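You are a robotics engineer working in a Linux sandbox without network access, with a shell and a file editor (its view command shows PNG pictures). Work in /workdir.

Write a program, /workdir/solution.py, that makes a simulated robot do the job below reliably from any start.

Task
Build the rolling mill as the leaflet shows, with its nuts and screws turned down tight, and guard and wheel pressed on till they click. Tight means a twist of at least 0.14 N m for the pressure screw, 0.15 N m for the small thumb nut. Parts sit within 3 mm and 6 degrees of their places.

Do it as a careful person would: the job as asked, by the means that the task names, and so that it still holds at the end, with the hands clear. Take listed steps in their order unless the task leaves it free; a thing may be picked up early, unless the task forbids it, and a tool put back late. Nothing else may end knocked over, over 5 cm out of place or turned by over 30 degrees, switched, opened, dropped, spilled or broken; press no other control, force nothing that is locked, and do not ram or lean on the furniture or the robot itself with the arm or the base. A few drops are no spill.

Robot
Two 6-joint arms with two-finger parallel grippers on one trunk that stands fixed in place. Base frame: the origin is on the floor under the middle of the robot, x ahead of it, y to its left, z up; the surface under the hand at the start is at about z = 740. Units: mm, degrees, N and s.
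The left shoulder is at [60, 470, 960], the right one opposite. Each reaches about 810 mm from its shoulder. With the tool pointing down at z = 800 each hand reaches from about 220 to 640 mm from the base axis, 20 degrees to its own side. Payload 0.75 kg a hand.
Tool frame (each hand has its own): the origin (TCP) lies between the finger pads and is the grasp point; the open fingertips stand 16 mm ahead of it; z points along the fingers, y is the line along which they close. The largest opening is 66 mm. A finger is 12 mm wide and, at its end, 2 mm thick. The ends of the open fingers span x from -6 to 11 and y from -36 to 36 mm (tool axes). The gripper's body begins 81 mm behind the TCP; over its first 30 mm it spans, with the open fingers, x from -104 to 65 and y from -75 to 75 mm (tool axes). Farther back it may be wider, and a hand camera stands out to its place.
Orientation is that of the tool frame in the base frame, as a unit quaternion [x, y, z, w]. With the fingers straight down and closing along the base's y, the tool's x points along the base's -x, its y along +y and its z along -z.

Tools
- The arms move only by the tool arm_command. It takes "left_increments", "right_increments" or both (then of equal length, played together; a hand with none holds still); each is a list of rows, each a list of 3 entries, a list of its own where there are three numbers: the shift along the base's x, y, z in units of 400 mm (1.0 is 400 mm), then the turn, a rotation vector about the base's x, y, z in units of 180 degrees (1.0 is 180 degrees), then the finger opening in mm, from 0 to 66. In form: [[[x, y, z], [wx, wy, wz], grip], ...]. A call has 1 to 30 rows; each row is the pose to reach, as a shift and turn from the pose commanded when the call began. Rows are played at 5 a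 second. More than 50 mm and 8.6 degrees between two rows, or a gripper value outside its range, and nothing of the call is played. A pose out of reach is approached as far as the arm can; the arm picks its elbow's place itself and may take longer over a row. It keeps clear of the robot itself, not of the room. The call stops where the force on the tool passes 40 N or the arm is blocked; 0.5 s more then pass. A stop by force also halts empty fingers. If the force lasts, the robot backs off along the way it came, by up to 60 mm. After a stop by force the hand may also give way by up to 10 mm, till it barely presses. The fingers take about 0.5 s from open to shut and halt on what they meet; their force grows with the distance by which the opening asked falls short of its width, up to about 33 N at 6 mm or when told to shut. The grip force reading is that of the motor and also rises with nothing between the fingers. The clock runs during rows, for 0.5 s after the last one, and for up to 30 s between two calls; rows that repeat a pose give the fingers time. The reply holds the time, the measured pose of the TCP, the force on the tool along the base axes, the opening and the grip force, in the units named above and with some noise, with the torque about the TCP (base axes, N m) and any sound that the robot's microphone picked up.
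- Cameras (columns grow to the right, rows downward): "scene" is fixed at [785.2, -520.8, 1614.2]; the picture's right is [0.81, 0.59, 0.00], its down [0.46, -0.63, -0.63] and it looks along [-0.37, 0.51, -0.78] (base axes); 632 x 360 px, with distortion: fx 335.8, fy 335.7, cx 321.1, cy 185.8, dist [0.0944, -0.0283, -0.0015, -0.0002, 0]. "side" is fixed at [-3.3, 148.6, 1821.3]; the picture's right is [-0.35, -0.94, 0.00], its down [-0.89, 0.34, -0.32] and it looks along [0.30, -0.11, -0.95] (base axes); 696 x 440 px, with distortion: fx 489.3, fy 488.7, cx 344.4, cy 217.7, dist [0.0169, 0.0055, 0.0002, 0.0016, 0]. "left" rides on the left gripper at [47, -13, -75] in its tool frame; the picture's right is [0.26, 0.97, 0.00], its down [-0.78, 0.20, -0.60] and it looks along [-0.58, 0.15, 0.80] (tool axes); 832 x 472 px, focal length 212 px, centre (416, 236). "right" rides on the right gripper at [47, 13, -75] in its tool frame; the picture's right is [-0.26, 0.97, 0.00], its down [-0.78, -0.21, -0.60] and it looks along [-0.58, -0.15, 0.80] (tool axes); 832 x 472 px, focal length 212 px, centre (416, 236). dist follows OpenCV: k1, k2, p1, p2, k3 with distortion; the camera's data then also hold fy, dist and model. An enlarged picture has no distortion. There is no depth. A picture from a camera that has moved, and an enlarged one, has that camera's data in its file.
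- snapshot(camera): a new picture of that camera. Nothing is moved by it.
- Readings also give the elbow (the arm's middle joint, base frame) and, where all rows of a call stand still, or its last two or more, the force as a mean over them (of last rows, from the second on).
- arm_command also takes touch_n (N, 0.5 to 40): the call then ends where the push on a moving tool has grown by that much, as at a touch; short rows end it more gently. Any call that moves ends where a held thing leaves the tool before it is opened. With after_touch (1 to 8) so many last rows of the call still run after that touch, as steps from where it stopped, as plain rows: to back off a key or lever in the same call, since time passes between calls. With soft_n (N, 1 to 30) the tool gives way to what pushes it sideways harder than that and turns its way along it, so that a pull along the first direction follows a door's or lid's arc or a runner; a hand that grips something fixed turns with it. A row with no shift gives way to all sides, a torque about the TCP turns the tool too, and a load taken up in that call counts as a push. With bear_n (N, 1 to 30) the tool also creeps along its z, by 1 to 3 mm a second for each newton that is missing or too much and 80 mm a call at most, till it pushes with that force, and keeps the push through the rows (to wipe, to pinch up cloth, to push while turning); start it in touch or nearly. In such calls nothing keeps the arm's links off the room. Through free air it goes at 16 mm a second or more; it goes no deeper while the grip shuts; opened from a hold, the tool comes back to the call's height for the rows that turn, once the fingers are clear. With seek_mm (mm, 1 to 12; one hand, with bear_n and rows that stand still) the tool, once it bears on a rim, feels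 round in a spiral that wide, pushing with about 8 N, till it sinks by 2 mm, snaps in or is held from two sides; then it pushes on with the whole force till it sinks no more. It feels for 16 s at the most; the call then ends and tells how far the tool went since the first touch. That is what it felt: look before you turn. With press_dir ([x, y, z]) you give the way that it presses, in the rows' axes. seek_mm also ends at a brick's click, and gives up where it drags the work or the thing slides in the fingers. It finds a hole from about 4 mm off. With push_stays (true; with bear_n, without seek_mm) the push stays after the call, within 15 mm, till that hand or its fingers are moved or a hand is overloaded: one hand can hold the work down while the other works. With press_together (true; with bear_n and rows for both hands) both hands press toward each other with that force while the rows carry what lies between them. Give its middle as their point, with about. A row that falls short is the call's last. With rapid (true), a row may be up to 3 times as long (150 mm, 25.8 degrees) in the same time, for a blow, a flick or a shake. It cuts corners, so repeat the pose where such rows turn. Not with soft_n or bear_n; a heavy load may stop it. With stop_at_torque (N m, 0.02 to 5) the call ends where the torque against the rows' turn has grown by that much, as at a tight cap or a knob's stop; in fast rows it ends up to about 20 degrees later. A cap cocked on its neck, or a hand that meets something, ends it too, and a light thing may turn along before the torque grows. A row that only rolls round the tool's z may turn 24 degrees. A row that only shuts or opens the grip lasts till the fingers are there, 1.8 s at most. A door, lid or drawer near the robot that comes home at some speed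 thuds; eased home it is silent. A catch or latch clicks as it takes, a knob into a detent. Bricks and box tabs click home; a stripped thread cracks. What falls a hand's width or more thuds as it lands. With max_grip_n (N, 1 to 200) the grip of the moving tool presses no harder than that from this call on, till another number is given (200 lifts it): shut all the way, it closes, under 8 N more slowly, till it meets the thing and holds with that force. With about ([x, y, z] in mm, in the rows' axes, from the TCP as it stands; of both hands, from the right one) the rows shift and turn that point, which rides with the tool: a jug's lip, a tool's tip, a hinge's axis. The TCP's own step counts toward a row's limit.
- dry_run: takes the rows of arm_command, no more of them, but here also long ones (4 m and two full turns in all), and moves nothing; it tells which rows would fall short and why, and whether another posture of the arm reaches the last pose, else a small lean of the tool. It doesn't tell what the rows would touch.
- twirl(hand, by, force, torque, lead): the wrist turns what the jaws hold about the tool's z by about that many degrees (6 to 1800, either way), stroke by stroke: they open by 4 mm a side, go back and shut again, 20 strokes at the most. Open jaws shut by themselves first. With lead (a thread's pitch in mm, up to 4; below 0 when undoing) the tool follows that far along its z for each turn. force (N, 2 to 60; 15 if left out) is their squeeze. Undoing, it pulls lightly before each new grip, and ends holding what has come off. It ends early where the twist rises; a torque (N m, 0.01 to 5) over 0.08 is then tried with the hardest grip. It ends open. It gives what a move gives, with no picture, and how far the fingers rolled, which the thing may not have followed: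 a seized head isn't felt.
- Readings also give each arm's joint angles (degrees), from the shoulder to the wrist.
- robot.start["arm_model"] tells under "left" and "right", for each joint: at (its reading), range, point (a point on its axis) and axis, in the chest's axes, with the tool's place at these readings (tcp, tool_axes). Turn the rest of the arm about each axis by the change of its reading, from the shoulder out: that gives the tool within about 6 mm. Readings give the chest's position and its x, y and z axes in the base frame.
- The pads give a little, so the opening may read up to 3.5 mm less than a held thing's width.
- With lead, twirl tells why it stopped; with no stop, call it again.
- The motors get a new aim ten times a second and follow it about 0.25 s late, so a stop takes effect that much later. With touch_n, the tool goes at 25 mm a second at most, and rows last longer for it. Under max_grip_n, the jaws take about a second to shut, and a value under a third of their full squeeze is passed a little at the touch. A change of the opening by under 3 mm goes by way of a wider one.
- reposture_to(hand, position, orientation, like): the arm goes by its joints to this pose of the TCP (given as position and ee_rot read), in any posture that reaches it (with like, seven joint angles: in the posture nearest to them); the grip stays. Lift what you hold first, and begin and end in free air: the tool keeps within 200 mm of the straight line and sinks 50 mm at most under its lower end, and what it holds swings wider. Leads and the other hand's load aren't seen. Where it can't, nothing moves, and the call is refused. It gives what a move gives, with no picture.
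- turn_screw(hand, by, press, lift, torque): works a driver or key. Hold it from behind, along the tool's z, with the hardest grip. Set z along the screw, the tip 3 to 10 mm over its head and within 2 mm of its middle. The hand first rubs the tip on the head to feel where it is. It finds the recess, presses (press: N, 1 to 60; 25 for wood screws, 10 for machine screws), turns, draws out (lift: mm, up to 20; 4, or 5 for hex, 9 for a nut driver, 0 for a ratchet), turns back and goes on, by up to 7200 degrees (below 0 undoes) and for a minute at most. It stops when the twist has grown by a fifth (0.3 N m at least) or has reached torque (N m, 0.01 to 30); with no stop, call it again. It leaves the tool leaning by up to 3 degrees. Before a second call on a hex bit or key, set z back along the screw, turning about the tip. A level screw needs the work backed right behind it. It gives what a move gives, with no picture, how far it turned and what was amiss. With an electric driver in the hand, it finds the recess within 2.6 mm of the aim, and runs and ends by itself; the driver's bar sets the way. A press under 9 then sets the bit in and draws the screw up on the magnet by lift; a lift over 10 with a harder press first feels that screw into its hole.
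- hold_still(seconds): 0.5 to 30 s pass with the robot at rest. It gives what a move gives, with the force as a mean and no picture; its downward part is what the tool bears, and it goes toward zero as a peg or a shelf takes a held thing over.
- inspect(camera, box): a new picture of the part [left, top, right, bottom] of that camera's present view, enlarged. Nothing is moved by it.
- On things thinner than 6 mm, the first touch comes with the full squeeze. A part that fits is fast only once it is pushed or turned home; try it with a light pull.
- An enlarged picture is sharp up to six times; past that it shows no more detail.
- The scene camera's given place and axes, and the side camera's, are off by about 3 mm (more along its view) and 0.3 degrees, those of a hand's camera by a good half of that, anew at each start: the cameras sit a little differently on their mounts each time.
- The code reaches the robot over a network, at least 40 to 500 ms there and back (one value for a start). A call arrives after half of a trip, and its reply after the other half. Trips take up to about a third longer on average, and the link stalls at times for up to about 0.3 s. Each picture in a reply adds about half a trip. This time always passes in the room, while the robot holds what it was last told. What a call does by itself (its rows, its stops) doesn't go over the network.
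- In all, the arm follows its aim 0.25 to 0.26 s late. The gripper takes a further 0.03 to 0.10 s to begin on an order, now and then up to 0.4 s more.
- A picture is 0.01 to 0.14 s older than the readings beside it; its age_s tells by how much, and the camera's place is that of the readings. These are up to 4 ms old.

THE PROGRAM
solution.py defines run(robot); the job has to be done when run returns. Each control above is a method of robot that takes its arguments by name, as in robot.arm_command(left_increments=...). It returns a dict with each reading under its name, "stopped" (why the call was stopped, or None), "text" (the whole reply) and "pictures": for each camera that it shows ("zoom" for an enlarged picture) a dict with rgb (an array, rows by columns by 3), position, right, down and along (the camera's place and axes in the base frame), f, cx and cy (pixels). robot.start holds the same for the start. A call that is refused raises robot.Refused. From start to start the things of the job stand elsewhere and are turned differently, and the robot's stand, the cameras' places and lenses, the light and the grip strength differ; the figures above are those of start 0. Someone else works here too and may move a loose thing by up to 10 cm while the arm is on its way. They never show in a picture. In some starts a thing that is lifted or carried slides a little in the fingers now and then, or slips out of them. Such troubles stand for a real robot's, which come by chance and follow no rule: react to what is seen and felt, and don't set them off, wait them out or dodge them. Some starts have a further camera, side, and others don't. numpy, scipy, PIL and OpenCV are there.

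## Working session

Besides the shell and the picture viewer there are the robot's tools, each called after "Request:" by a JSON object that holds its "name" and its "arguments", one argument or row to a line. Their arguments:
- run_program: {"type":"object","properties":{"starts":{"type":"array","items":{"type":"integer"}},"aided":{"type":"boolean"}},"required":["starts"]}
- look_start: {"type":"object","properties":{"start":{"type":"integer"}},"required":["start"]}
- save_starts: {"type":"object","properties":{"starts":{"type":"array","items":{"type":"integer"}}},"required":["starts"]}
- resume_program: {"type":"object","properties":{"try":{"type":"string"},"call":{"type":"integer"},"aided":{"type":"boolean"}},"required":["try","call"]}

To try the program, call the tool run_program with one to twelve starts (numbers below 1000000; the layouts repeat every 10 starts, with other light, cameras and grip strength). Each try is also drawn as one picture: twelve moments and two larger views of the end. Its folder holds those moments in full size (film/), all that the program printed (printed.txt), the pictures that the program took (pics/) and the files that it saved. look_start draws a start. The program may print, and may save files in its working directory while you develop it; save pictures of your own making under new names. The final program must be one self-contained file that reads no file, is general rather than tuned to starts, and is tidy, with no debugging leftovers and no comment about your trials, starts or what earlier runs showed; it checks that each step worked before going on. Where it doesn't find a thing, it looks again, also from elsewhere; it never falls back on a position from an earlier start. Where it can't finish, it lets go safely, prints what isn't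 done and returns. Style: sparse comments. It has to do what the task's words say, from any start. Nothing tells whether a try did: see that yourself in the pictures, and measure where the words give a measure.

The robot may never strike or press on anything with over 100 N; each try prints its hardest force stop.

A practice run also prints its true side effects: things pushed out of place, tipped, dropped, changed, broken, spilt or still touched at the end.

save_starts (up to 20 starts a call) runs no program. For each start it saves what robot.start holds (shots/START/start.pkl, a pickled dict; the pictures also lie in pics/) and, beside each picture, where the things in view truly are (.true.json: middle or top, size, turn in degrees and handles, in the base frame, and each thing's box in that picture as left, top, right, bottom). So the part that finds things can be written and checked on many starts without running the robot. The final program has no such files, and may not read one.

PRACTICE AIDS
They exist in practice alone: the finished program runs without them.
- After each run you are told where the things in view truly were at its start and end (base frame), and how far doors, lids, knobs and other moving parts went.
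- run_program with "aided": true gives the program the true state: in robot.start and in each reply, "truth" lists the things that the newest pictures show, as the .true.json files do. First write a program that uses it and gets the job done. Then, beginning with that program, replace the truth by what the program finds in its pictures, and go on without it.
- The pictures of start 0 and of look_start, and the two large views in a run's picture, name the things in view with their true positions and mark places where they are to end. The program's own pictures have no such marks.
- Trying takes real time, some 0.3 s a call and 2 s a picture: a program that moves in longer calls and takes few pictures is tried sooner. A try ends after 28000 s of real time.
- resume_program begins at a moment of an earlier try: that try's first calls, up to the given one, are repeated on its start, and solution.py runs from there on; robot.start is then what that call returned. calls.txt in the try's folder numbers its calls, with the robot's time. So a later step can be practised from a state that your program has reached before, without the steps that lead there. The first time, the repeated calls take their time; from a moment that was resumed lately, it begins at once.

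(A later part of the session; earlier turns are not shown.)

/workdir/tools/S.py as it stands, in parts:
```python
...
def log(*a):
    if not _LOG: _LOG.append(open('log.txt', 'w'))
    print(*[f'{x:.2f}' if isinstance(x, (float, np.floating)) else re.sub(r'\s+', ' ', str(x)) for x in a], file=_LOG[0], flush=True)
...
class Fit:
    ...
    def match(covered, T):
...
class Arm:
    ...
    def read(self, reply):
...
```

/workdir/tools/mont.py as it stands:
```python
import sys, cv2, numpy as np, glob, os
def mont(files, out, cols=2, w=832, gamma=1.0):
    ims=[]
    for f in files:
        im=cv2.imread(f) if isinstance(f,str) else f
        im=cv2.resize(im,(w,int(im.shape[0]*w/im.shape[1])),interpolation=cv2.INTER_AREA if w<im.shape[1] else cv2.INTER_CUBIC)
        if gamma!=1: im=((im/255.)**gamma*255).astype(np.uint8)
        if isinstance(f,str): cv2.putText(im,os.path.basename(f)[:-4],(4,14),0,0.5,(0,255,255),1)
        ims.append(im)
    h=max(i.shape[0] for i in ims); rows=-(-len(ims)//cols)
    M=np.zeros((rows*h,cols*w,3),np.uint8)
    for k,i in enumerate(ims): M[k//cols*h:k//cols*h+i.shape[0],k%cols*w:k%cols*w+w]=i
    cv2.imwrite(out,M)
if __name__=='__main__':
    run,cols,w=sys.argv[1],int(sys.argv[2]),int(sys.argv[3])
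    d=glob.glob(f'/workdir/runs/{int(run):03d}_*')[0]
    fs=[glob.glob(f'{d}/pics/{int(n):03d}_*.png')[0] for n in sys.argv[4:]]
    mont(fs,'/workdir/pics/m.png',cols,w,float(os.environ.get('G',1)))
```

```bash
cd /workdir && cat src/20_vision.py && cat src/25_finding.py
```

```text
# ---------------------------------------------------------------- pictures

class View:
    """One picture of a hand camera, or a scaled part of it."""

    def __init__(self, picture, arm):
        self.rgb, self.f = picture['rgb'], picture['f']
        self.centre = np.array([picture['cx'], picture['cy']]) - 0.5
        self.arm, self.fingers = arm, finger_shape(round(arm.gap))
        self.joints = arm.ik(camera_pose(picture) @ inv(arm.given_mount))
        self.tool, self.pose = arm.true_poses(self.joints)
        self.levels = {}

    def local(self, points):
        return (points - self.pose[:3, 3]) @ self.pose[:3, :3]

    def project(self, points):
        local = self.local(points)
        return self.centre + self.f * local[..., :2] / np.maximum(local[..., 2:], 5)

    def scale(self, point):
        """Pixels per mm at that point."""
        return self.f / max(self.local(point)[2], 5)

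    def ground(self, pixels, z):
        flat = (np.asarray(pixels, float) - self.centre) / self.f
        rays = flat @ self.pose[:3, :2].T + self.pose[:3, 2]
        return self.pose[:3, 3] + rays * (z - self.pose[2, 3]) / np.minimum(rays[..., 2:], -1e-3)

    def within(self, pixels, border=3):
        return ((pixels > border) & (pixels < np.array(self.rgb.shape[1::-1]) - border - 1)).all(-1)

    def sees(self, points, others=()):
        seen = self.within(self.project(points)) & (self.local(points)[:, 2] > 25)
        eye = self.pose[:3, 3]
        rays = unit(points - eye)
        for shape, T in [(self.fingers, self.tool), *others]:
            middle = apply(T, shape.centre) - eye
            near = seen & (norm(np.cross(rays, middle), axis=-1) < shape.radius)
            if near.any():
                seen[near] = ~shape.hides(apply(inv(T), points[near]), apply(inv(T), eye))
        return seen

    def edges(self, shape, T, others=()):
        """Visible edge points, their pixels and normals, and the share of edges not hidden."""
        points, along = shape.outline(apply(inv(T), self.pose[:3, 3]))
        points, along = apply(T, points), along @ T[:3, :3].T
        seen = self.sees(points, others)
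        points, along = points[seen], along[seen]
        pixels = self.project(points)
        normals = unit(self.project(points + 0.1 * along) - pixels)[:, ::-1] * (1, -1)
        return points, pixels, normals, seen.mean() if len(seen) else 0.0

    def silhouette(self, *things):
        canvas = np.zeros(self.rgb.shape[:2], 'u1')
        for shape, T in things:
            pixels = np.round(np.clip(self.project(apply(T, shape.corners)), -1e4, 1e4) * 8).astype('i4')
            for solid in np.split(pixels, np.cumsum([len(s) for s in shape.solids[:-1]])):
                cv2.fillConvexPoly(canvas, cv2.convexHull(solid), 1, shift=3)
        return canvas

    def uncovered(self, things=(), margin=0):
        """Where neither the fingers nor those things are in the picture."""
        return grown(self.silhouette((self.fingers, self.tool), *things), margin) == 0

    def aimed(self, point, scale, size):
        """A small view from the same place straight at the point, and a warp of pictures into it."""
        view = copy.copy(self)
        local = self.local(point)
        view.pose, view.f = self.pose @ swing(Z, local), scale * norm(local)
        view.centre, view.rgb = np.full(2, size // 2), np.zeros((size, size, 3), 'u1')
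        rays = np.dstack([*(np.mgrid[:size, :size][::-1] - size // 2), np.full((size, size), view.f)])
        source = self.project(apply(view.pose, rays)).astype('f4')
        blur = 0.3 + 0.4 * self.scale(point) / scale
        return view, lambda image: cv2.remap(cv2.GaussianBlur(image.astype('f4'), (0, 0), blur),
                                             source, None, cv2.INTER_LINEAR)

    def level(self, k):
        """The picture halved k times, and the contrast that its grain alone gives."""
        if k not in self.levels:
            if k:
                image = cv2.pyrDown(self.level(k - 1)[0])
            else:
                image = cv2.GaussianBlur(16 * np.sqrt(self.rgb.astype('f4') + 5), (0, 0), 0.8)
            grain = np.median(norm(image[::3, 2::3] - image[::3, :-2:3], axis=2))
            self.levels[k] = image, 1.5 * grain + 3
        return self.levels[k]

    def steps(self, pixels, normals, reach):
        """Offsets and weights of the strongest contrasts within reach along each normal."""
        k = int(np.clip(np.ceil(np.log2(reach / 10)), 0, 4))
        image, grain = self.level(k)
        count = max(3, int(np.ceil(reach / 2 ** k)))
        line = pixels[:, None] / 2 ** k + np.arange(-count - 2, count + 3)[:, None] * normals[:, None]
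        profile = 0
        for aside in (-1.5, 0, 1.5):
            grid = (line + aside * (normals[:, None, ::-1] * (1, -1))).astype('f4')
            profile = profile + cv2.remap(image, grid, None, cv2.INTER_LINEAR,
                                          borderMode=cv2.BORDER_REPLICATE) / 3
        contrast = norm(profile[:, 2:] - profile[:, :-2], axis=2)
        a, b, c = contrast[:, :-2], contrast[:, 1:-1], contrast[:, 2:]
        peaks = np.where((b > a) & (b >= c), b, 0)
        best = np.argsort(-peaks, 1)[:, :3]
        a, b, c, peaks = (np.take_along_axis(v, best, 1) for v in (a, b, c, peaks))
        offsets = best - count + np.clip(0.5 * (a - c) / (a - 2 * b + c - 1e-6), -0.5, 0.5)
        return offsets * 2 ** k, peaks ** 2 / (peaks ** 2 + grain ** 2)


def camera_pose(picture):
    T = shift(picture['position'])
    axes = np.transpose([picture['right'], picture['down'], picture['along']])
    T[:3, :3] = Rotation.from_matrix(axes).as_matrix()
    return T


ON_TABLE = np.diag([4, 4, 0, 0, 0, 0.1])


class Fit:
    """A pose drawn to the edges in some views; the prior is a weight matrix on the step from it."""

    def __init__(self, shape, start, views, reach=3.0, others=(), prior=None):
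        self.pose, self.score, self.seen, self.evidence = start, 0.0, 0.0, 0.0
        self.weight = np.zeros((6, 6))
        prior = np.zeros((6, 6)) if prior is None else prior
        damping = np.diag([(shape.radius / 57) ** 2] * 3 + [1] * 3) * 0.02
        for reach in [*np.geomspace(max(reach, 1.0), 1.0, 2 + int(np.log2(max(reach, 1)))), 0.8]:
            rows = [self.measure(shape, view, reach, others) for view in views]
            rows = [row for row in rows if row]
            if not rows:
                self.score = 0.0
                return
            slopes, offsets, strength, finest, seen = (np.concatenate(v) for v in zip(*rows))
            step, home = np.zeros(6), step_between(self.pose, start, shape.centre)
            for width in np.geomspace(reach / 2, reach / 5, 6):
                width = np.maximum(width, finest)[:, None]
                errors = (offsets - (slopes @ step)[:, None]) / width
                weights = strength * np.exp(-errors ** 2 / 2)
                weights /= (weights.sum(1, keepdims=True) + 0.2) * 12 * width ** 2
                self.weight = slopes.T @ (slopes * weights.sum(1, keepdims=True))
                step = np.linalg.solve(self.weight + prior + damping,
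                                       slopes.T @ (weights * offsets).sum(1) + prior @ home)
            self.pose = nudged(self.pose, step, shape.centre)
        support = (strength * np.exp(-errors ** 2 / 6)).max(1)
        self.score, self.seen, self.evidence = support.mean(), seen.mean(), (support - 0.4).sum() * shape.spacing

    def measure(self, shape, view, reach, others):
        points, pixels, normals, seen = view.edges(shape, self.pose, others)
        if len(points) < 15:
            return None
        middle = apply(self.pose, shape.centre)
        scale, local = view.scale(middle), view.local(points)
        offsets, strength = view.steps(pixels, normals, reach * scale)
        depth = local[:, 2:]
        push = np.c_[normals, -(normals * local[:, :2] / depth).sum(1)] @ view.pose[:3, :3].T
        slopes = np.c_[np.radians(np.cross(points - middle, push)), push]
        return slopes, offsets * depth / view.f, strength, np.full(len(points), 0.7 / scale), [seen]


def search(shape, view, mask, blob, attitudes, others=(), keep=3, floor=TABLE):
    """Fits of a shape to a blob of a mask, from those attitudes that cover and match it best."""
    seed = view.ground(np.argwhere(blob).mean(0)[::-1], floor + shape.centre[2])
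    small, warp = view.aimed(seed, 28 / shape.radius, 130)
    votes = warp(view.uncovered(others) * (2.0 * mask - 1))
    slants, nudges = slant_maps(warp(view.level(0)[0])), np.mgrid[-3:4, -3:4].reshape(2, -1).T

    def slid(T, pixels):
        middle = apply(T, shape.centre)
        return shift(small.ground(small.project(middle) + pixels, middle[2]) - middle) @ T

    def cover(T):
        stamp = small.silhouette((shape, T))
        x, y, w, h = cv2.boundingRect(stamp)
        if not w * h:
            return 0.0, T
        covers = cv2.matchTemplate(votes, stamp[y:y + h, x:x + w].astype('f4'), cv2.TM_CCORR)
        _, best, _, at = cv2.minMaxLoc(covers)
        return best, slid(T, np.subtract(at, (x, y)))

    def match(covered, T):
        _, pixels, normals, _ = small.edges(shape, T, others)
        if len(pixels) < 15:
            return 0.0, T
        at = np.clip(np.round(pixels).astype(int) + nudges[:, None], 0, 129)
        slant = np.round(np.arctan2(normals[:, 1], normals[:, 0]) * 8 / np.pi).astype(int) % 8
        matches = slants[slant, at[..., 1], at[..., 0]].mean(1)
        return matches.max() * covered, slid(T, nudges[matches.argmax()])

    def ranked(entries):
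        return [T for _, T in sorted(entries, key=lambda entry: -entry[0])]

    poses = [resting(shape, attitude, seed, floor) for attitude in attitudes]
    poses = ranked(cover(slid(T, small.centre - small.project(apply(T, shape.centre)))) for T in poses)
    poses = ranked(match(*cover(T)) for T in poses[:14 * keep])
    return [Fit(shape, T, [view], shape.radius / 9, others) for T in poses[:keep]]


def resting(shape, attitude, spot, floor=TABLE):
    about = attitude @ shift(-shape.centre)
    return shift(spot[0], spot[1], floor - apply(about, shape.corners)[:, 2].min()) @ about


def slant_maps(image):
    """For eight edge slants, how much each pixel lies on such an edge."""
    gx, gy = cv2.Sobel(image, -1, 1, 0) / 4, cv2.Sobel(image, -1, 0, 1) / 4
    maps = []
    for a in np.arange(8) * np.pi / 8:
        across = norm(gx * np.cos(a) + gy * np.sin(a), axis=2)
        contrast = np.maximum(across - norm(gy * np.cos(a) - gx * np.sin(a), axis=2), 0)
        maps.append(cv2.GaussianBlur((contrast / (contrast + 12)).astype('f4'), (0, 0), 0.7))
    return np.array(maps)


def blobs(mask, least):
    count, labels, stats, _ = cv2.connectedComponentsWithStats(mask.astype('u1'))
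    order = sorted(range(1, count), key=lambda k: -stats[k, cv2.CC_STAT_AREA])
    return [labels == k for k in order if stats[k, cv2.CC_STAT_AREA] >= least]



# Log red over green and log green over blue, taken from the table's.
HUES = {'table': [(0, 0), (-0.03, 0.02)],
        'wood': [(0.3, 0.18), (0.34, 0.26), (0.39, 0.38), (0.45, 0.5), (0.2, 0.12), (0.22, 0.04)],
        'copper': [(0.47, 0.32), (0.56, 0.38), (0.66, 0.5), (0.8, 0.72)],
        'brass': [(0.11, 0.3), (0.22, 0.45), (0.33, 0.62), (0.45, 0.85), (0.4, 1.3)],
        'red': [(0.6, 0.08), (0.8, 0.15), (1.2, 0.3)],
        'grey': [(0.08, -0.15), (0.12, -0.09)],
        'blue': [(-0.08, -0.3), (-0.25, -0.6)]}


def hue_table():
    cells = np.dstack(np.mgrid[-128:128, -128:128]) / 80
    return np.argmin([norm(cells[:, :, None] - hues, axis=3).min(2) for hues in HUES.values()], 0)


HUE_TABLE = hue_table()


def hues(view, blur):
    red, green, blue = np.moveaxis(np.log(cv2.GaussianBlur(view.rgb.astype('f4'), (0, 0), blur) + 6), -1, 0)
    return np.dstack([red - green, green - blue])


def colours(view):
    """A mask for each of the colours of HUES."""
    cells = (hues(view, 0.7 + view.f / 1500) - view.arm.table_hue) * 80 + 128.5
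    labels = HUE_TABLE[tuple(np.moveaxis(np.clip(cells, 0, 255).astype(int), -1, 0))]
    masks = {name: (labels == k).astype('u1') for k, name in enumerate(HUES)}
    light = cv2.GaussianBlur(view.rgb[..., 1], (0, 0), 1)
    usual = np.median(np.append(light[labels < 2], 100))
    masks['dark'] = masks['grey'] & (light < 0.85 * usual)
    return masks


def grown(mask, pixels):
    """Dilated by so many pixels, or eroded for a number below 0."""
    disc = cv2.getStructuringElement(cv2.MORPH_ELLIPSE, (2 * int(abs(pixels) + 0.5) + 1,) * 2)
    return (cv2.dilate if pixels > 0 else cv2.erode)(mask.astype('u1'), disc)


# ---------------------------------------------------------------- telling parts apart

class Part:
    """pose is in the base frame while the part lies loose; seat, on the frame, once it is fitted.

    lead is the evidence that it lies this way round rather than as its lookalike.
    """

    def __init__(self, kind, pose, quality, view, lead=0.0):
        self.kind, self.pose, self.quality, self.lead = kind, pose, quality, lead
        self.seat, self.examined, self.way_out = None, False, 40 * Z
        ray = self.middle - view.pose[:3, 3]
        self.spread = (0.014 * norm(ray)) ** 2 * np.eye(3) + 0.04 ** 2 * np.outer(ray, ray)
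        self.view = view  # DEV

    @property
    def thing(self):
        return self.kind.shape, self.pose

    @property
    def middle(self):
        return apply(self.pose, self.kind.shape.centre)

    def correct(self, offset, spread):
        gain = self.spread @ np.linalg.inv(self.spread + spread)
        self.pose, self.spread = shift(gain @ offset) @ self.pose, self.spread - gain @ self.spread

    def ground(self):
        """Draws the estimate along its line of sight to about the table's height."""
        if self.kind not in (LONG, SHORT):
            lowest = apply(self.pose, self.kind.shape.corners)[:, 2].min()
            self.correct(Z * (TABLE + 6 - lowest), np.diag([1e6, 1e6, 36]))

    def belief(self, pose):
        """What speaks for that pose being the right way round, or against it."""
        if self.kind not in LOOKALIKES:
            return 0.0
        axis = LOOKALIKES[self.kind][1]
        along = self.pose[:3, axis] @ pose[:3, axis]
        return min(self.lead, 60) * np.sign(along) * (abs(along) > 0.7)

    def same_as(self, other):
        gap = other.middle - self.middle
        spread = self.spread + other.spread + (self.kind.shape.radius / 8) ** 2 * np.eye(3)
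        return self.kind.colour == other.kind.colour and gap @ np.linalg.solve(spread, gap) < 11


def righted(kind, fit, view, others, belief=0.0):
    """The fit or that of its lookalike, whichever has more to show for itself, and by how much."""
    if kind not in LOOKALIKES:
        return fit, np.inf
    rival = Fit(kind.shape, fit.pose @ LOOKALIKES[kind][0], [view], 2, others)
    lead = fit.evidence - rival.evidence + belief
    log('   righted', kind.name, fit.evidence - rival.evidence, belief)  # DEV
    return fit if lead >= 0 else rival, abs(lead)


def likeness(kind, fit, view, mask, others, in_sight=0.85):
    """0 to 1: the edges match, the colour fills the outline, and it stops there."""
    if not fit.score or apply(fit.pose, kind.shape.corners)[:, 2].min() < TABLE - 14:
        return 0.0
    scale = view.scale(apply(fit.pose, kind.shape.centre))
    body = view.silhouette((kind.shape, fit.pose))
    free = view.uncovered(others)
    inside = (body > 0) & free
    around = (grown(body, 3.5 * scale) > grown(body, scale)) & free
    if not inside.any() or not around.any():
        return 0.0
    fit.info = (fit.score, mask[inside].mean(), mask[around].mean(), fit.seen)  # DEV
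    return fit.score * np.sqrt(mask[inside].mean()) * (1 - mask[around].mean()) * min(fit.seen / in_sight, 1)


def blob_area(view, blob):
    return blob.sum() / view.scale(view.ground(np.argwhere(blob).mean(0)[::-1], TABLE + 15)) ** 2


def part_sized(view, blob, masks):
    if not 90 < blob_area(view, blob) < 14000 or not grown(blob, -1).any():
        return False
    return (masks['table'] | masks['wood'])[grown(blob, 4) > grown(blob, 1)].mean() > 0.25


def recognise(view, mask, blob, kinds, others):
    """The kind, fit and likeness that account best for a blob: lying flat or, failing that, leaning."""
    kinds = [kind for kind in kinds if blob_area(view, blob) > 0.25 * kind.shape.radius ** 2]
    found = []
    for leaning in (False, True):
        for kind in kinds:
            for fit in search(kind.shape, view, mask, blob, kind.attitudes(leaning), others, 3, TABLE + 5):
                share = view.silhouette((kind.shape, fit.pose))[blob].mean()
                found.append((likeness(kind, fit, view, mask, others), share ** 0.3, kind, fit))
        quality, _, kind, fit = max(found, key=lambda f: f[0] * f[1], default=(0, 0, None, None))
        if not 0.25 < quality < 0.58:
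            break
    log('  rec', leaning, [(f[2].name[:6], round(float(f[0]), 2)) for f in sorted(found, key=lambda f: -f[0] * f[1])[:5]], np.array(getattr(fit, 'info', 0)))  # DEV
    return (kind, fit, quality) if quality > 0.4 else None


def roller_kind(view, pose):
    """The two rollers differ only by the long one's end; None where that is out of sight."""
    points = apply(pose, grid((66, 84), 1, 1, 2))
    if view.sees(points).mean() < 0.6:
        return None
    columns, rows = np.round(view.project(points[view.sees(points)])).astype(int).T
    return LONG if colours(view)['grey'][rows, columns].mean() > 0.5 else SHORT


def carried_over(mask, view, zoom):
    """A mask of a whole view, as it lies in an enlarged part of it."""
    factor = zoom.f / view.f
    warp = np.c_[factor * np.eye(2), zoom.centre - factor * view.centre]
    return cv2.warpAffine(mask.astype('u1'), warp, zoom.rgb.shape[1::-1]) > 0
```

```bash
cd /workdir && cat tools/off.py && cat tools/T tools/P tools/R && cat src/35_terrain.py
```

```text
"""offline access to a run's pictures with its calibration"""
import os,sys,pickle,glob,json,types
os.chdir('/workdir/tools')
from S import *
import S
from mont import mont
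S.log=lambda *a:None
def rundirs(run): return sorted(glob.glob(f'/workdir/runs/{int(run):03d}_start*'),key=lambda d:int(d.split('start')[-1]))
def picture(f):
    p=json.load(open(f[:-4]+'.json')); p['rgb']=cv2.imread(f)[:,:,::-1].copy(); return p
def arms_of(d):
    c=pickle.load(open(d+'/cal.pkl','rb')); rb=types.SimpleNamespace(start=pickle.load(open('/workdir/shots/0/start.pkl','rb')))
    sc=Scene(rb)
    for a,e,m in zip(sc.arms,c['errors'],c['mount']): a.errors=e; a.given_mount=m; a.gap=66
    sc.frames=[c['frame']]
    if '/015_' in d:
        sc.sightings=[(s[0],0,*s[2:]) for s in c['sight']]; sc.adjust(); sc.adjust()
    return sc,c
def overlay(view,things,gamma=.8,others=(),k=1):
    im=((view.rgb[:,:,::-1]/255.)**gamma*255).astype('u1').copy(); im=cv2.resize(im,None,fx=k,fy=k,interpolation=cv2.INTER_CUBIC)
    for sh,T in things:
        for x,y in (view.edges(sh,T,[o for o in others if o[1] is not T])[1]+.5)*k-.5: cv2.circle(im,(int(x*16),int(y*16)),13,(0,255,0),-1,cv2.LINE_AA,4)
    return im
def truth(n):
    o={}
    for f in glob.glob(f'/workdir/shots/{n%10}/pics/*.true.json'):
        j=json.load(open(f)); j=j['things'] if isinstance(j,dict) and 'things' in j else j
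        for t in j: o[(t['name'],tuple(t['centre']))]=t
    return list(o.values())
def view_of(run,n,arm):
    return View(picture(glob.glob(f'{rundirs(run)[0]}/pics/{n:03d}_*.png')[0]),arm)
def tri(*obs):
    A=np.zeros((3,3)); b=np.zeros(3)
    for v,uv in obs:
        d=unit(v.ground(uv,0)-v.pose[:3,3]); M=np.eye(3)-np.outer(d,d); A+=M; b+=M@v.pose[:3,3]
    return np.linalg.solve(A,b)
def scene_of(n):
    sc,c=arms_of(rundirs(15)[n]); s=pickle.load(open(f'/workdir/tools/scene{n}.pkl','rb'))
    v=types.SimpleNamespace(pose=shift(400,0,1050))
    sc.parts=[Part(KINDS[k],T,q,v) for k,T,q in s['parts']]; sc.boards=[(BOARDS[k],T) for k,T in s['boards']]; sc.backdrop,sc.inland=s['backdrop'],s['inland']; sc.missing(); return sc
def state_of(path):
    rb=types.SimpleNamespace(start=None); return load_state(rb,path)
def surveyed(n): return state_of(f'/workdir/runs/020_start{20+n}/surveyed.pkl')
def tmap(sc,but=(),marks=()):
    h=sc.terrain(but).maps[0]-TABLE; im=cv2.applyColorMap((np.clip(h/260,0,1)**.5*255).astype('u1'),cv2.COLORMAP_TURBO)
    im[(sc.inland.repeat(4,0).repeat(4,1)<=0)]//=2
    for p in marks: cv2.circle(im,(int(p[1]-CORNER[1]),int(p[0]-CORNER[0])),2,(255,255,255),-1)
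    return im[::-1,::-1][100:,100:1500]
def find_pic(d,o):
    """the raw picture behind overlay o"""
    import re
    lines=open(d+'/log.txt').read(); n=len(re.findall(r'\[o\d+\]',lines)); fs=sorted(glob.glob(d+'/pics/*.png'),key=lambda f:int(os.path.basename(f).split('_')[0]))
    ref=cv2.imread(f'{d}/o{o:03d}.jpg',0)[::8,::8].astype('f4'); k=int(len(fs)*o/n); best=(-1,None)
    for f in sorted(fs,key=lambda f:abs(fs.index(f)-k)):
        im=cv2.imread(f,0)[::8,::8].astype('f4')
        if im.shape==ref.shape: best=max(best,(np.corrcoef(im.ravel(),ref.ravel())[0,1],f))
        if best[0]>.97: break
    return best[1]
#!/bin/bash
# T RUN START : troubles only, with line numbers
grep -n "^TROUBLE\|^STOP\|^FAILED\|^UNSEAT\|^DONE\|^EXC\|^SHORT\|^lost\|^haul\|^SOUND" /workdir/runs/$(printf %03d $1)_start$2/log.txt | sed 's/; the commanded pose is now the measured one//; s/stopped in //; s/(\(left\|right\) hand)//; s/np.float64//g; s/array//g' | grep -v "torque grew" | awk -F'[: ]' '{ if ($2=="DONE") printf "<%s:%s@%d> ",$1,$3,$NF; else print substr($0,1,'${W:-130}') }'; echo
#!/bin/bash
# P RUN START from to : lines of a log
sed -n "$3,$4p" /workdir/runs/$(printf %03d $1)_start$2/log.txt | grep -v "^ *rec\|^note${G:+\\|$G}" | sed 's/np.float64//g; s/array//g; s/  */ /g; s/\[ /[/g; s/ \]/]/g' | awk '/^ *\[o/ {printf "%s",$0; next} {print substr($0,1,'${W:-150}')}'
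#!/bin/bash
# R STATEPATH 'python statements using f, sc' : builds a resume program
cat > /workdir/mains/r.py <<EOT


def run(robot):
    f=load_state(Counting(robot),'/workdir/runs/$1.pkl'); sc=f.scene
    def go():
$(echo "$2" | sed 's/^/        /')
    guarded(go)
EOT
cd /workdir; python3 build.py mains/r.py; python3 -c "
import pickle; print('resume call',pickle.load(open('/workdir/runs/$1.pkl','rb'))['ncalls'])"


# ---------------------------------------------------------------- room to move

CORNER, EXTENT = np.array([100, -800]), np.array([852, 1600])
CELL = 4
CELLS = np.dstack(np.mgrid[:EXTENT[0]:CELL, :EXTENT[1]:CELL]) + CORNER + CELL / 2


def footprint(canvas, points, value, cell=1):
    cells = np.round(((points[:, :2] - CORNER) / cell)[:, ::-1] * 8).astype('i4')
    cv2.fillConvexPoly(canvas, cv2.convexHull(cells), float(value), shift=3)


def sample(chart, points):
    """What a chart of the table, of any fineness, holds under the points."""
    cells = (points[..., :2] - CORNER + 0.5) * (len(chart) / EXTENT[0])
    cells = np.clip(cells, 0, np.array(chart.shape) - 1).astype('i4')
    return chart[cells[..., 0], cells[..., 1]]


class Terrain:
    """The height of whatever stands on the table, a cell to the mm."""

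    def __init__(self, backdrop, things):
        heights = np.full(EXTENT, TABLE, 'f4')
        heights[:PLATFORM[0] - CORNER[0] - 12] = PLATFORM[1] - 12
        for shape, T in things:
            for solid, faces in zip(shape.solids, np.split(shape.faces @ inv(T), shape.starts[1:])):
                solid, roof = apply(T, solid), faces[faces[:, 2] > 0.05]
                low = np.clip(solid[:, :2].min(0) - CORNER, 0, EXTENT - 1).astype(int)
                high = np.clip(solid[:, :2].max(0) - CORNER + 2, 1, EXTENT).astype(int)
                patch, covered = heights[low[0]:high[0], low[1]:high[1]], np.zeros(high - low, 'u1')
                footprint(covered, solid[:, :2] - low, 1)
                cells = np.nonzero(covered)
                tops = -((np.transpose(cells) + low + CORNER) @ roof[:, :2].T + roof[:, 3]) / roof[:, 2]
                patch[cells] = np.maximum(patch[cells], np.clip(tops.min(1), solid[:, 2].mean(), solid[:, 2].max()))
        self.maps = {0: np.maximum(heights, backdrop.repeat(CELL, 0).repeat(CELL, 1))}

    def height(self, points, margin):
        if margin not in self.maps:
            disc = cv2.getStructuringElement(cv2.MORPH_ELLIPSE if margin < 8 else cv2.MORPH_RECT,
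                                             (2 * margin + 1,) * 2)
            self.maps[margin] = cv2.dilate(self.maps[0], disc)
        return sample(self.maps[margin], points)

    def room(self, poses, points, margin):
        """How far the points, carried by each pose, stay above all that is within margin of them."""
        points = apply(poses.astype('f4'), points.astype('f4'))
        return (points[..., 2] - self.height(points, margin)).min(-1)


def charted(views, masks, z):
    """For each cell of the table, the share of the views of it in which it lies in the mask."""
    points = np.dstack([CELLS, np.full(CELLS.shape[:2], z)])
    votes, weights = np.zeros((2, *CELLS.shape[:2]))
    for view, mask in zip(views, masks):
        pixels = view.project(points).astype('f4')
        mask, seen = (cv2.remap(m.astype('u1'), pixels, None, cv2.INTER_NEAREST)
                      for m in (mask, view.uncovered(margin=4)))
        weight = seen * (300 / norm(points - view.pose[:3, 3], axis=2)) ** 4
        votes, weights = votes + weight * mask, weights + weight
    return votes / (weights + 0.01)
```

```bash
cd /workdir && cat > /tmp/s.py <<'E'
import re,glob,collections
D=collections.defaultdict(list)
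for f in sorted(glob.glob('runs/03[89]_start*/log.txt')):
    L=open(f).read().split('\n')
    for i,l in enumerate(L):
        m=re.match(r'\s*in (.*) early ([\d.]+) short (-?[\d.]+)',l)
        if m:
            nxt=next((x for x in L[i+1:] if x.startswith(('DONE','TROUBLE'))),'')
            D[m[1]].append((round(float(m[3])-float(m[2]),1),'' if nxt.startswith('DONE') else 'X'))
for k,v in D.items(): print(k,' '.join(f'{a}{b}' for a,b in sorted(v)))
E
python3 /tmp/s.py; ls runs | tail -12; df -h /workdir | tail -1
```

```text
half bearing -1.1 -0.6 -0.6 -0.5 -0.5 -0.4 -0.2 -0.2 -0.2 0.0 -0.0 0.2 0.2 0.3 0.3 0.4 0.5 0.7 1.1 1.4 1.7 1.7 1.9 2.5 2.5 2.7 2.9X 3.0 3.5 3.7X 5.0 5.4
long roller -0.4 0.4 1.0 2.2 5.4 5.5 5.8
double bearing -0.6 -0.5 -0.5 -0.3 -0.3 -0.2 -0.2 -0.1 0.1 0.1 0.6 1.8 2.5 3.0 9.5X 12.4X
short roller -0.4 -0.1 0.1 0.1 0.3 2.1 5.7
feed table -0.9 -0.7 -0.7 -0.5 -0.3 -0.2 0.0 0.2 0.3 0.3 0.4 0.8 2.4
guard -6.5X -3.7X -1.0X -1.0X -1.0X -0.7 -0.5X -0.4 -0.1 -0.1X 0.3 1.6 1.7 3.5
yoke -0.4 -0.2 -0.0 0.1 0.4 0.5 0.9 1.1 1.9 2.2 2.7 5.0 14.2X 14.9X 15.6X 15.8X 15.9X
nut 3.6 3.9 4.2 4.9 5.0 5.2 5.5 5.6 5.7 5.7 5.9 6.0 6.1X 7.4 7.7 7.7X 8.1 8.2 8.3 8.4 8.5X 8.7 8.9X 9.4
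pressure screw 6.9 7.0 7.4 7.5 7.8 8.0 8.5 8.9 9.3 9.5 9.7 10.3
wheel -2.9X -1.9 -1.4 -0.8 0.4X
036_start31
036_start33
036_start39
037_start31
038_start42
038_start44
038_start45
038_start46
039_start43
039_start47
039_start48
039_start52
/dev/vda        252G  6.6G   75G   9% /
```

```bash
cd /workdir && sed -n '/def wheel_shape/,/^def /p;/def nut_shape/,/^def /p;/def roller_shape/,/^def /p' src/12_models.py; grep -n "wheel" runs/039_start52/log.txt runs/039_start48/log.txt| cut -c1-220 | tail -32
```

```text
def roller_shape(end, stub=False):
    s = Shape()
    s.rod(X, (-29.5, 29.5), 16)
    s.rod(X, (-31, 31), 14.5)
    s.rod(X, (-61.3, -31), 7, rims=(False, True))
    s.rod(X, (31, end), 7)
    s.rod(X, (-73.1, -61.3), 17.3)
    if stub:
        s.rod(X, (end, 88), 5)
    return s.finish(1.5)


def feed_shape():
def nut_shape():
    s = Shape()
    s.rod(Z, (4.8, 15), 11.22)
    s.rod(Z, (0, 4.8), 7.2)
    for z in (0, 15):
        s.ring((0, 0, z), Z, 3.5, count=16)
    return s.finish(0.6)


def screw_shape():
def wheel_shape():
    s = Shape()
    s.rod(X, (-4, 4), 48)
    s.rod(X, (-10, 7.5), 12.1)
    for a in range(0, 360, 30):
        s.solids.append(np.concatenate([circle((x, 0, 0), X, radius, 2, (a, a + 30))
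                                        for x in (-6, 6) for radius in (40, 46)]))
    for x, radius in ((-6.1, 46), (6.1, 46), (-6.1, 39), (6.1, 39), (-10, 6.85), (7.5, 6.85)):
        s.ring((x, 0, 0), X, radius, count=48 if radius > 10 else 24)
    return s.finish(1.5)


def roller_board_shape():
runs/039_start52/log.txt:13: rec False [('wheel', 0.67), ('wheel', 0.52), ('wheel', 0.46)] [0.7 0.95 0.01 1. ]
runs/039_start52/log.txt:14: righted wheel 23.10 0.00
runs/039_start52/log.txt:15: spot red [ 606.24 -320.34 750. ] ('wheel', np.float64(0.6746432701571107), array([ 567.48, -307.81, 794. ]))
runs/039_start52/log.txt:386:missing ['pressure screw'] [('long ', [509.0, 308.0, 776.0], 0.59, 999), ('short', [571.0, 320.0, 777.0], 0.54, 999), ('feed ', [498.0, -151.0, 779.0], 0.82, 999), ('feed ', [327.0, -386.0, 7
runs/039_start52/log.txt:1676:route wheel 4.09 right seat 2650.30
runs/039_start52/log.txt:1677: examine wheel 0.73 [0.74 0.98 0. 1. ] [ 0.13 -0.79 -0.09 -1.8 0.16 0.59]
runs/039_start52/log.txt:1678: righted wheel 35.89 23.10
runs/039_start52/log.txt:1680:pick right wheel [ 565.71 -307.65 794.54] cost 0.00 2.96 1.13 tilt 2.94 open 24.20 12.20 askew 0 lead 59.00
runs/039_start52/log.txt:1686: righted wheel -0.96 59.00
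runs/039_start52/log.txt:1687: held wheel 0.78 0.46 [0.42 1.46 0.24 1.44 0.14 0.76] 11.70
runs/039_start52/log.txt:1696: engage wheel (0, 0) in 5.42 of 9 [1.07 0.96] [ -6.3 -19.6 6.1]
runs/039_start52/log.txt:1697: engage wheel (0, 0) in 11.43 of 9 [0.5 0.64] [-2.2 -6.4 1.7]
runs/039_start52/log.txt:1698: righted wheel -0.18 58.04
runs/039_start52/log.txt:1699: held wheel 0.78 0.45 [ 1.11 1.2 0.23 0.34 -0.85 0.17] 11.70
runs/039_start52/log.txt:1704: in wheel early 0.00 short -1.88 [-0.23 -0.27 -0.81 0.43 1.91 -0.52] [ 0.1 -1.7 -1. ] True
runs/039_start52/log.txt:1705:DONE 19 wheel 2798.20
runs/039_start48/log.txt:13: rec False [('wheel', 0.66), ('wheel', 0.57), ('wheel', 0.54)] [0.68 0.95 0. 1. ]
runs/039_start48/log.txt:14: righted wheel -41.35 0.00
runs/039_start48/log.txt:15: spot red [ 608.44 -311.76 750. ] ('wheel', np.float64(0.660851832153546), array([ 566.68, -300.27, 796.85]))
runs/039_start48/log.txt:125:missing [] [('long ', [518.0, 294.0, 774.0], 0.54, 999), ('short', [580.0, 308.0, 775.0], 0.56, 999), ('feed ', [526.0, -106.0, 779.0], 0.83, 999), ('feed ', [572.0, -399.0, 778.0], 0.81, 999
runs/039_start48/log.txt:2262:route wheel 2.83 right seat 3985.20
runs/039_start48/log.txt:2263: examine wheel 0.80 [0.8 0.99 0. 0.91] [ 0.09 0.28 0.03 -1.08 0.74 1.17]
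runs/039_start48/log.txt:2264: righted wheel 58.63 41.35
runs/039_start48/log.txt:2266:pick right wheel [ 567.13 -299.82 795.64] cost 0.00 2.60 0.23 tilt 8.90 open 24.20 12.20 askew 0 lead 99.97
runs/039_start48/log.txt:2273: righted wheel 74.00 60.00
runs/039_start48/log.txt:2274: held wheel 0.84 0.63 [ 0.27 -0.59 -0.03 0.04 0.83 -0.14] 11.70
runs/039_start48/log.txt:2283: engage wheel (0, 0) in 9.51 of 9 [-0.02 -0.29] [-17.8 -14.1 1.2]
runs/039_start48/log.txt:2284: engage wheel (0, 0) in 9.51 of 9 [-0.02 -0.29] [-17.8 -14.1 1.2]
runs/039_start48/log.txt:2285: righted wheel 61.50 60.00
runs/039_start48/log.txt:2286: held wheel 0.84 0.61 [ 0.16 -0.64 -0.1 -0.25 -0.09 0.06] 11.70
runs/039_start48/log.txt:2290: in wheel early 0.00 short -0.82 [-0.15 0.1 0.36 1.37 0.56 0.33] [-2.4 -2. -2.1] True
runs/039_start48/log.txt:2291:DONE 19 wheel 4162.80
```

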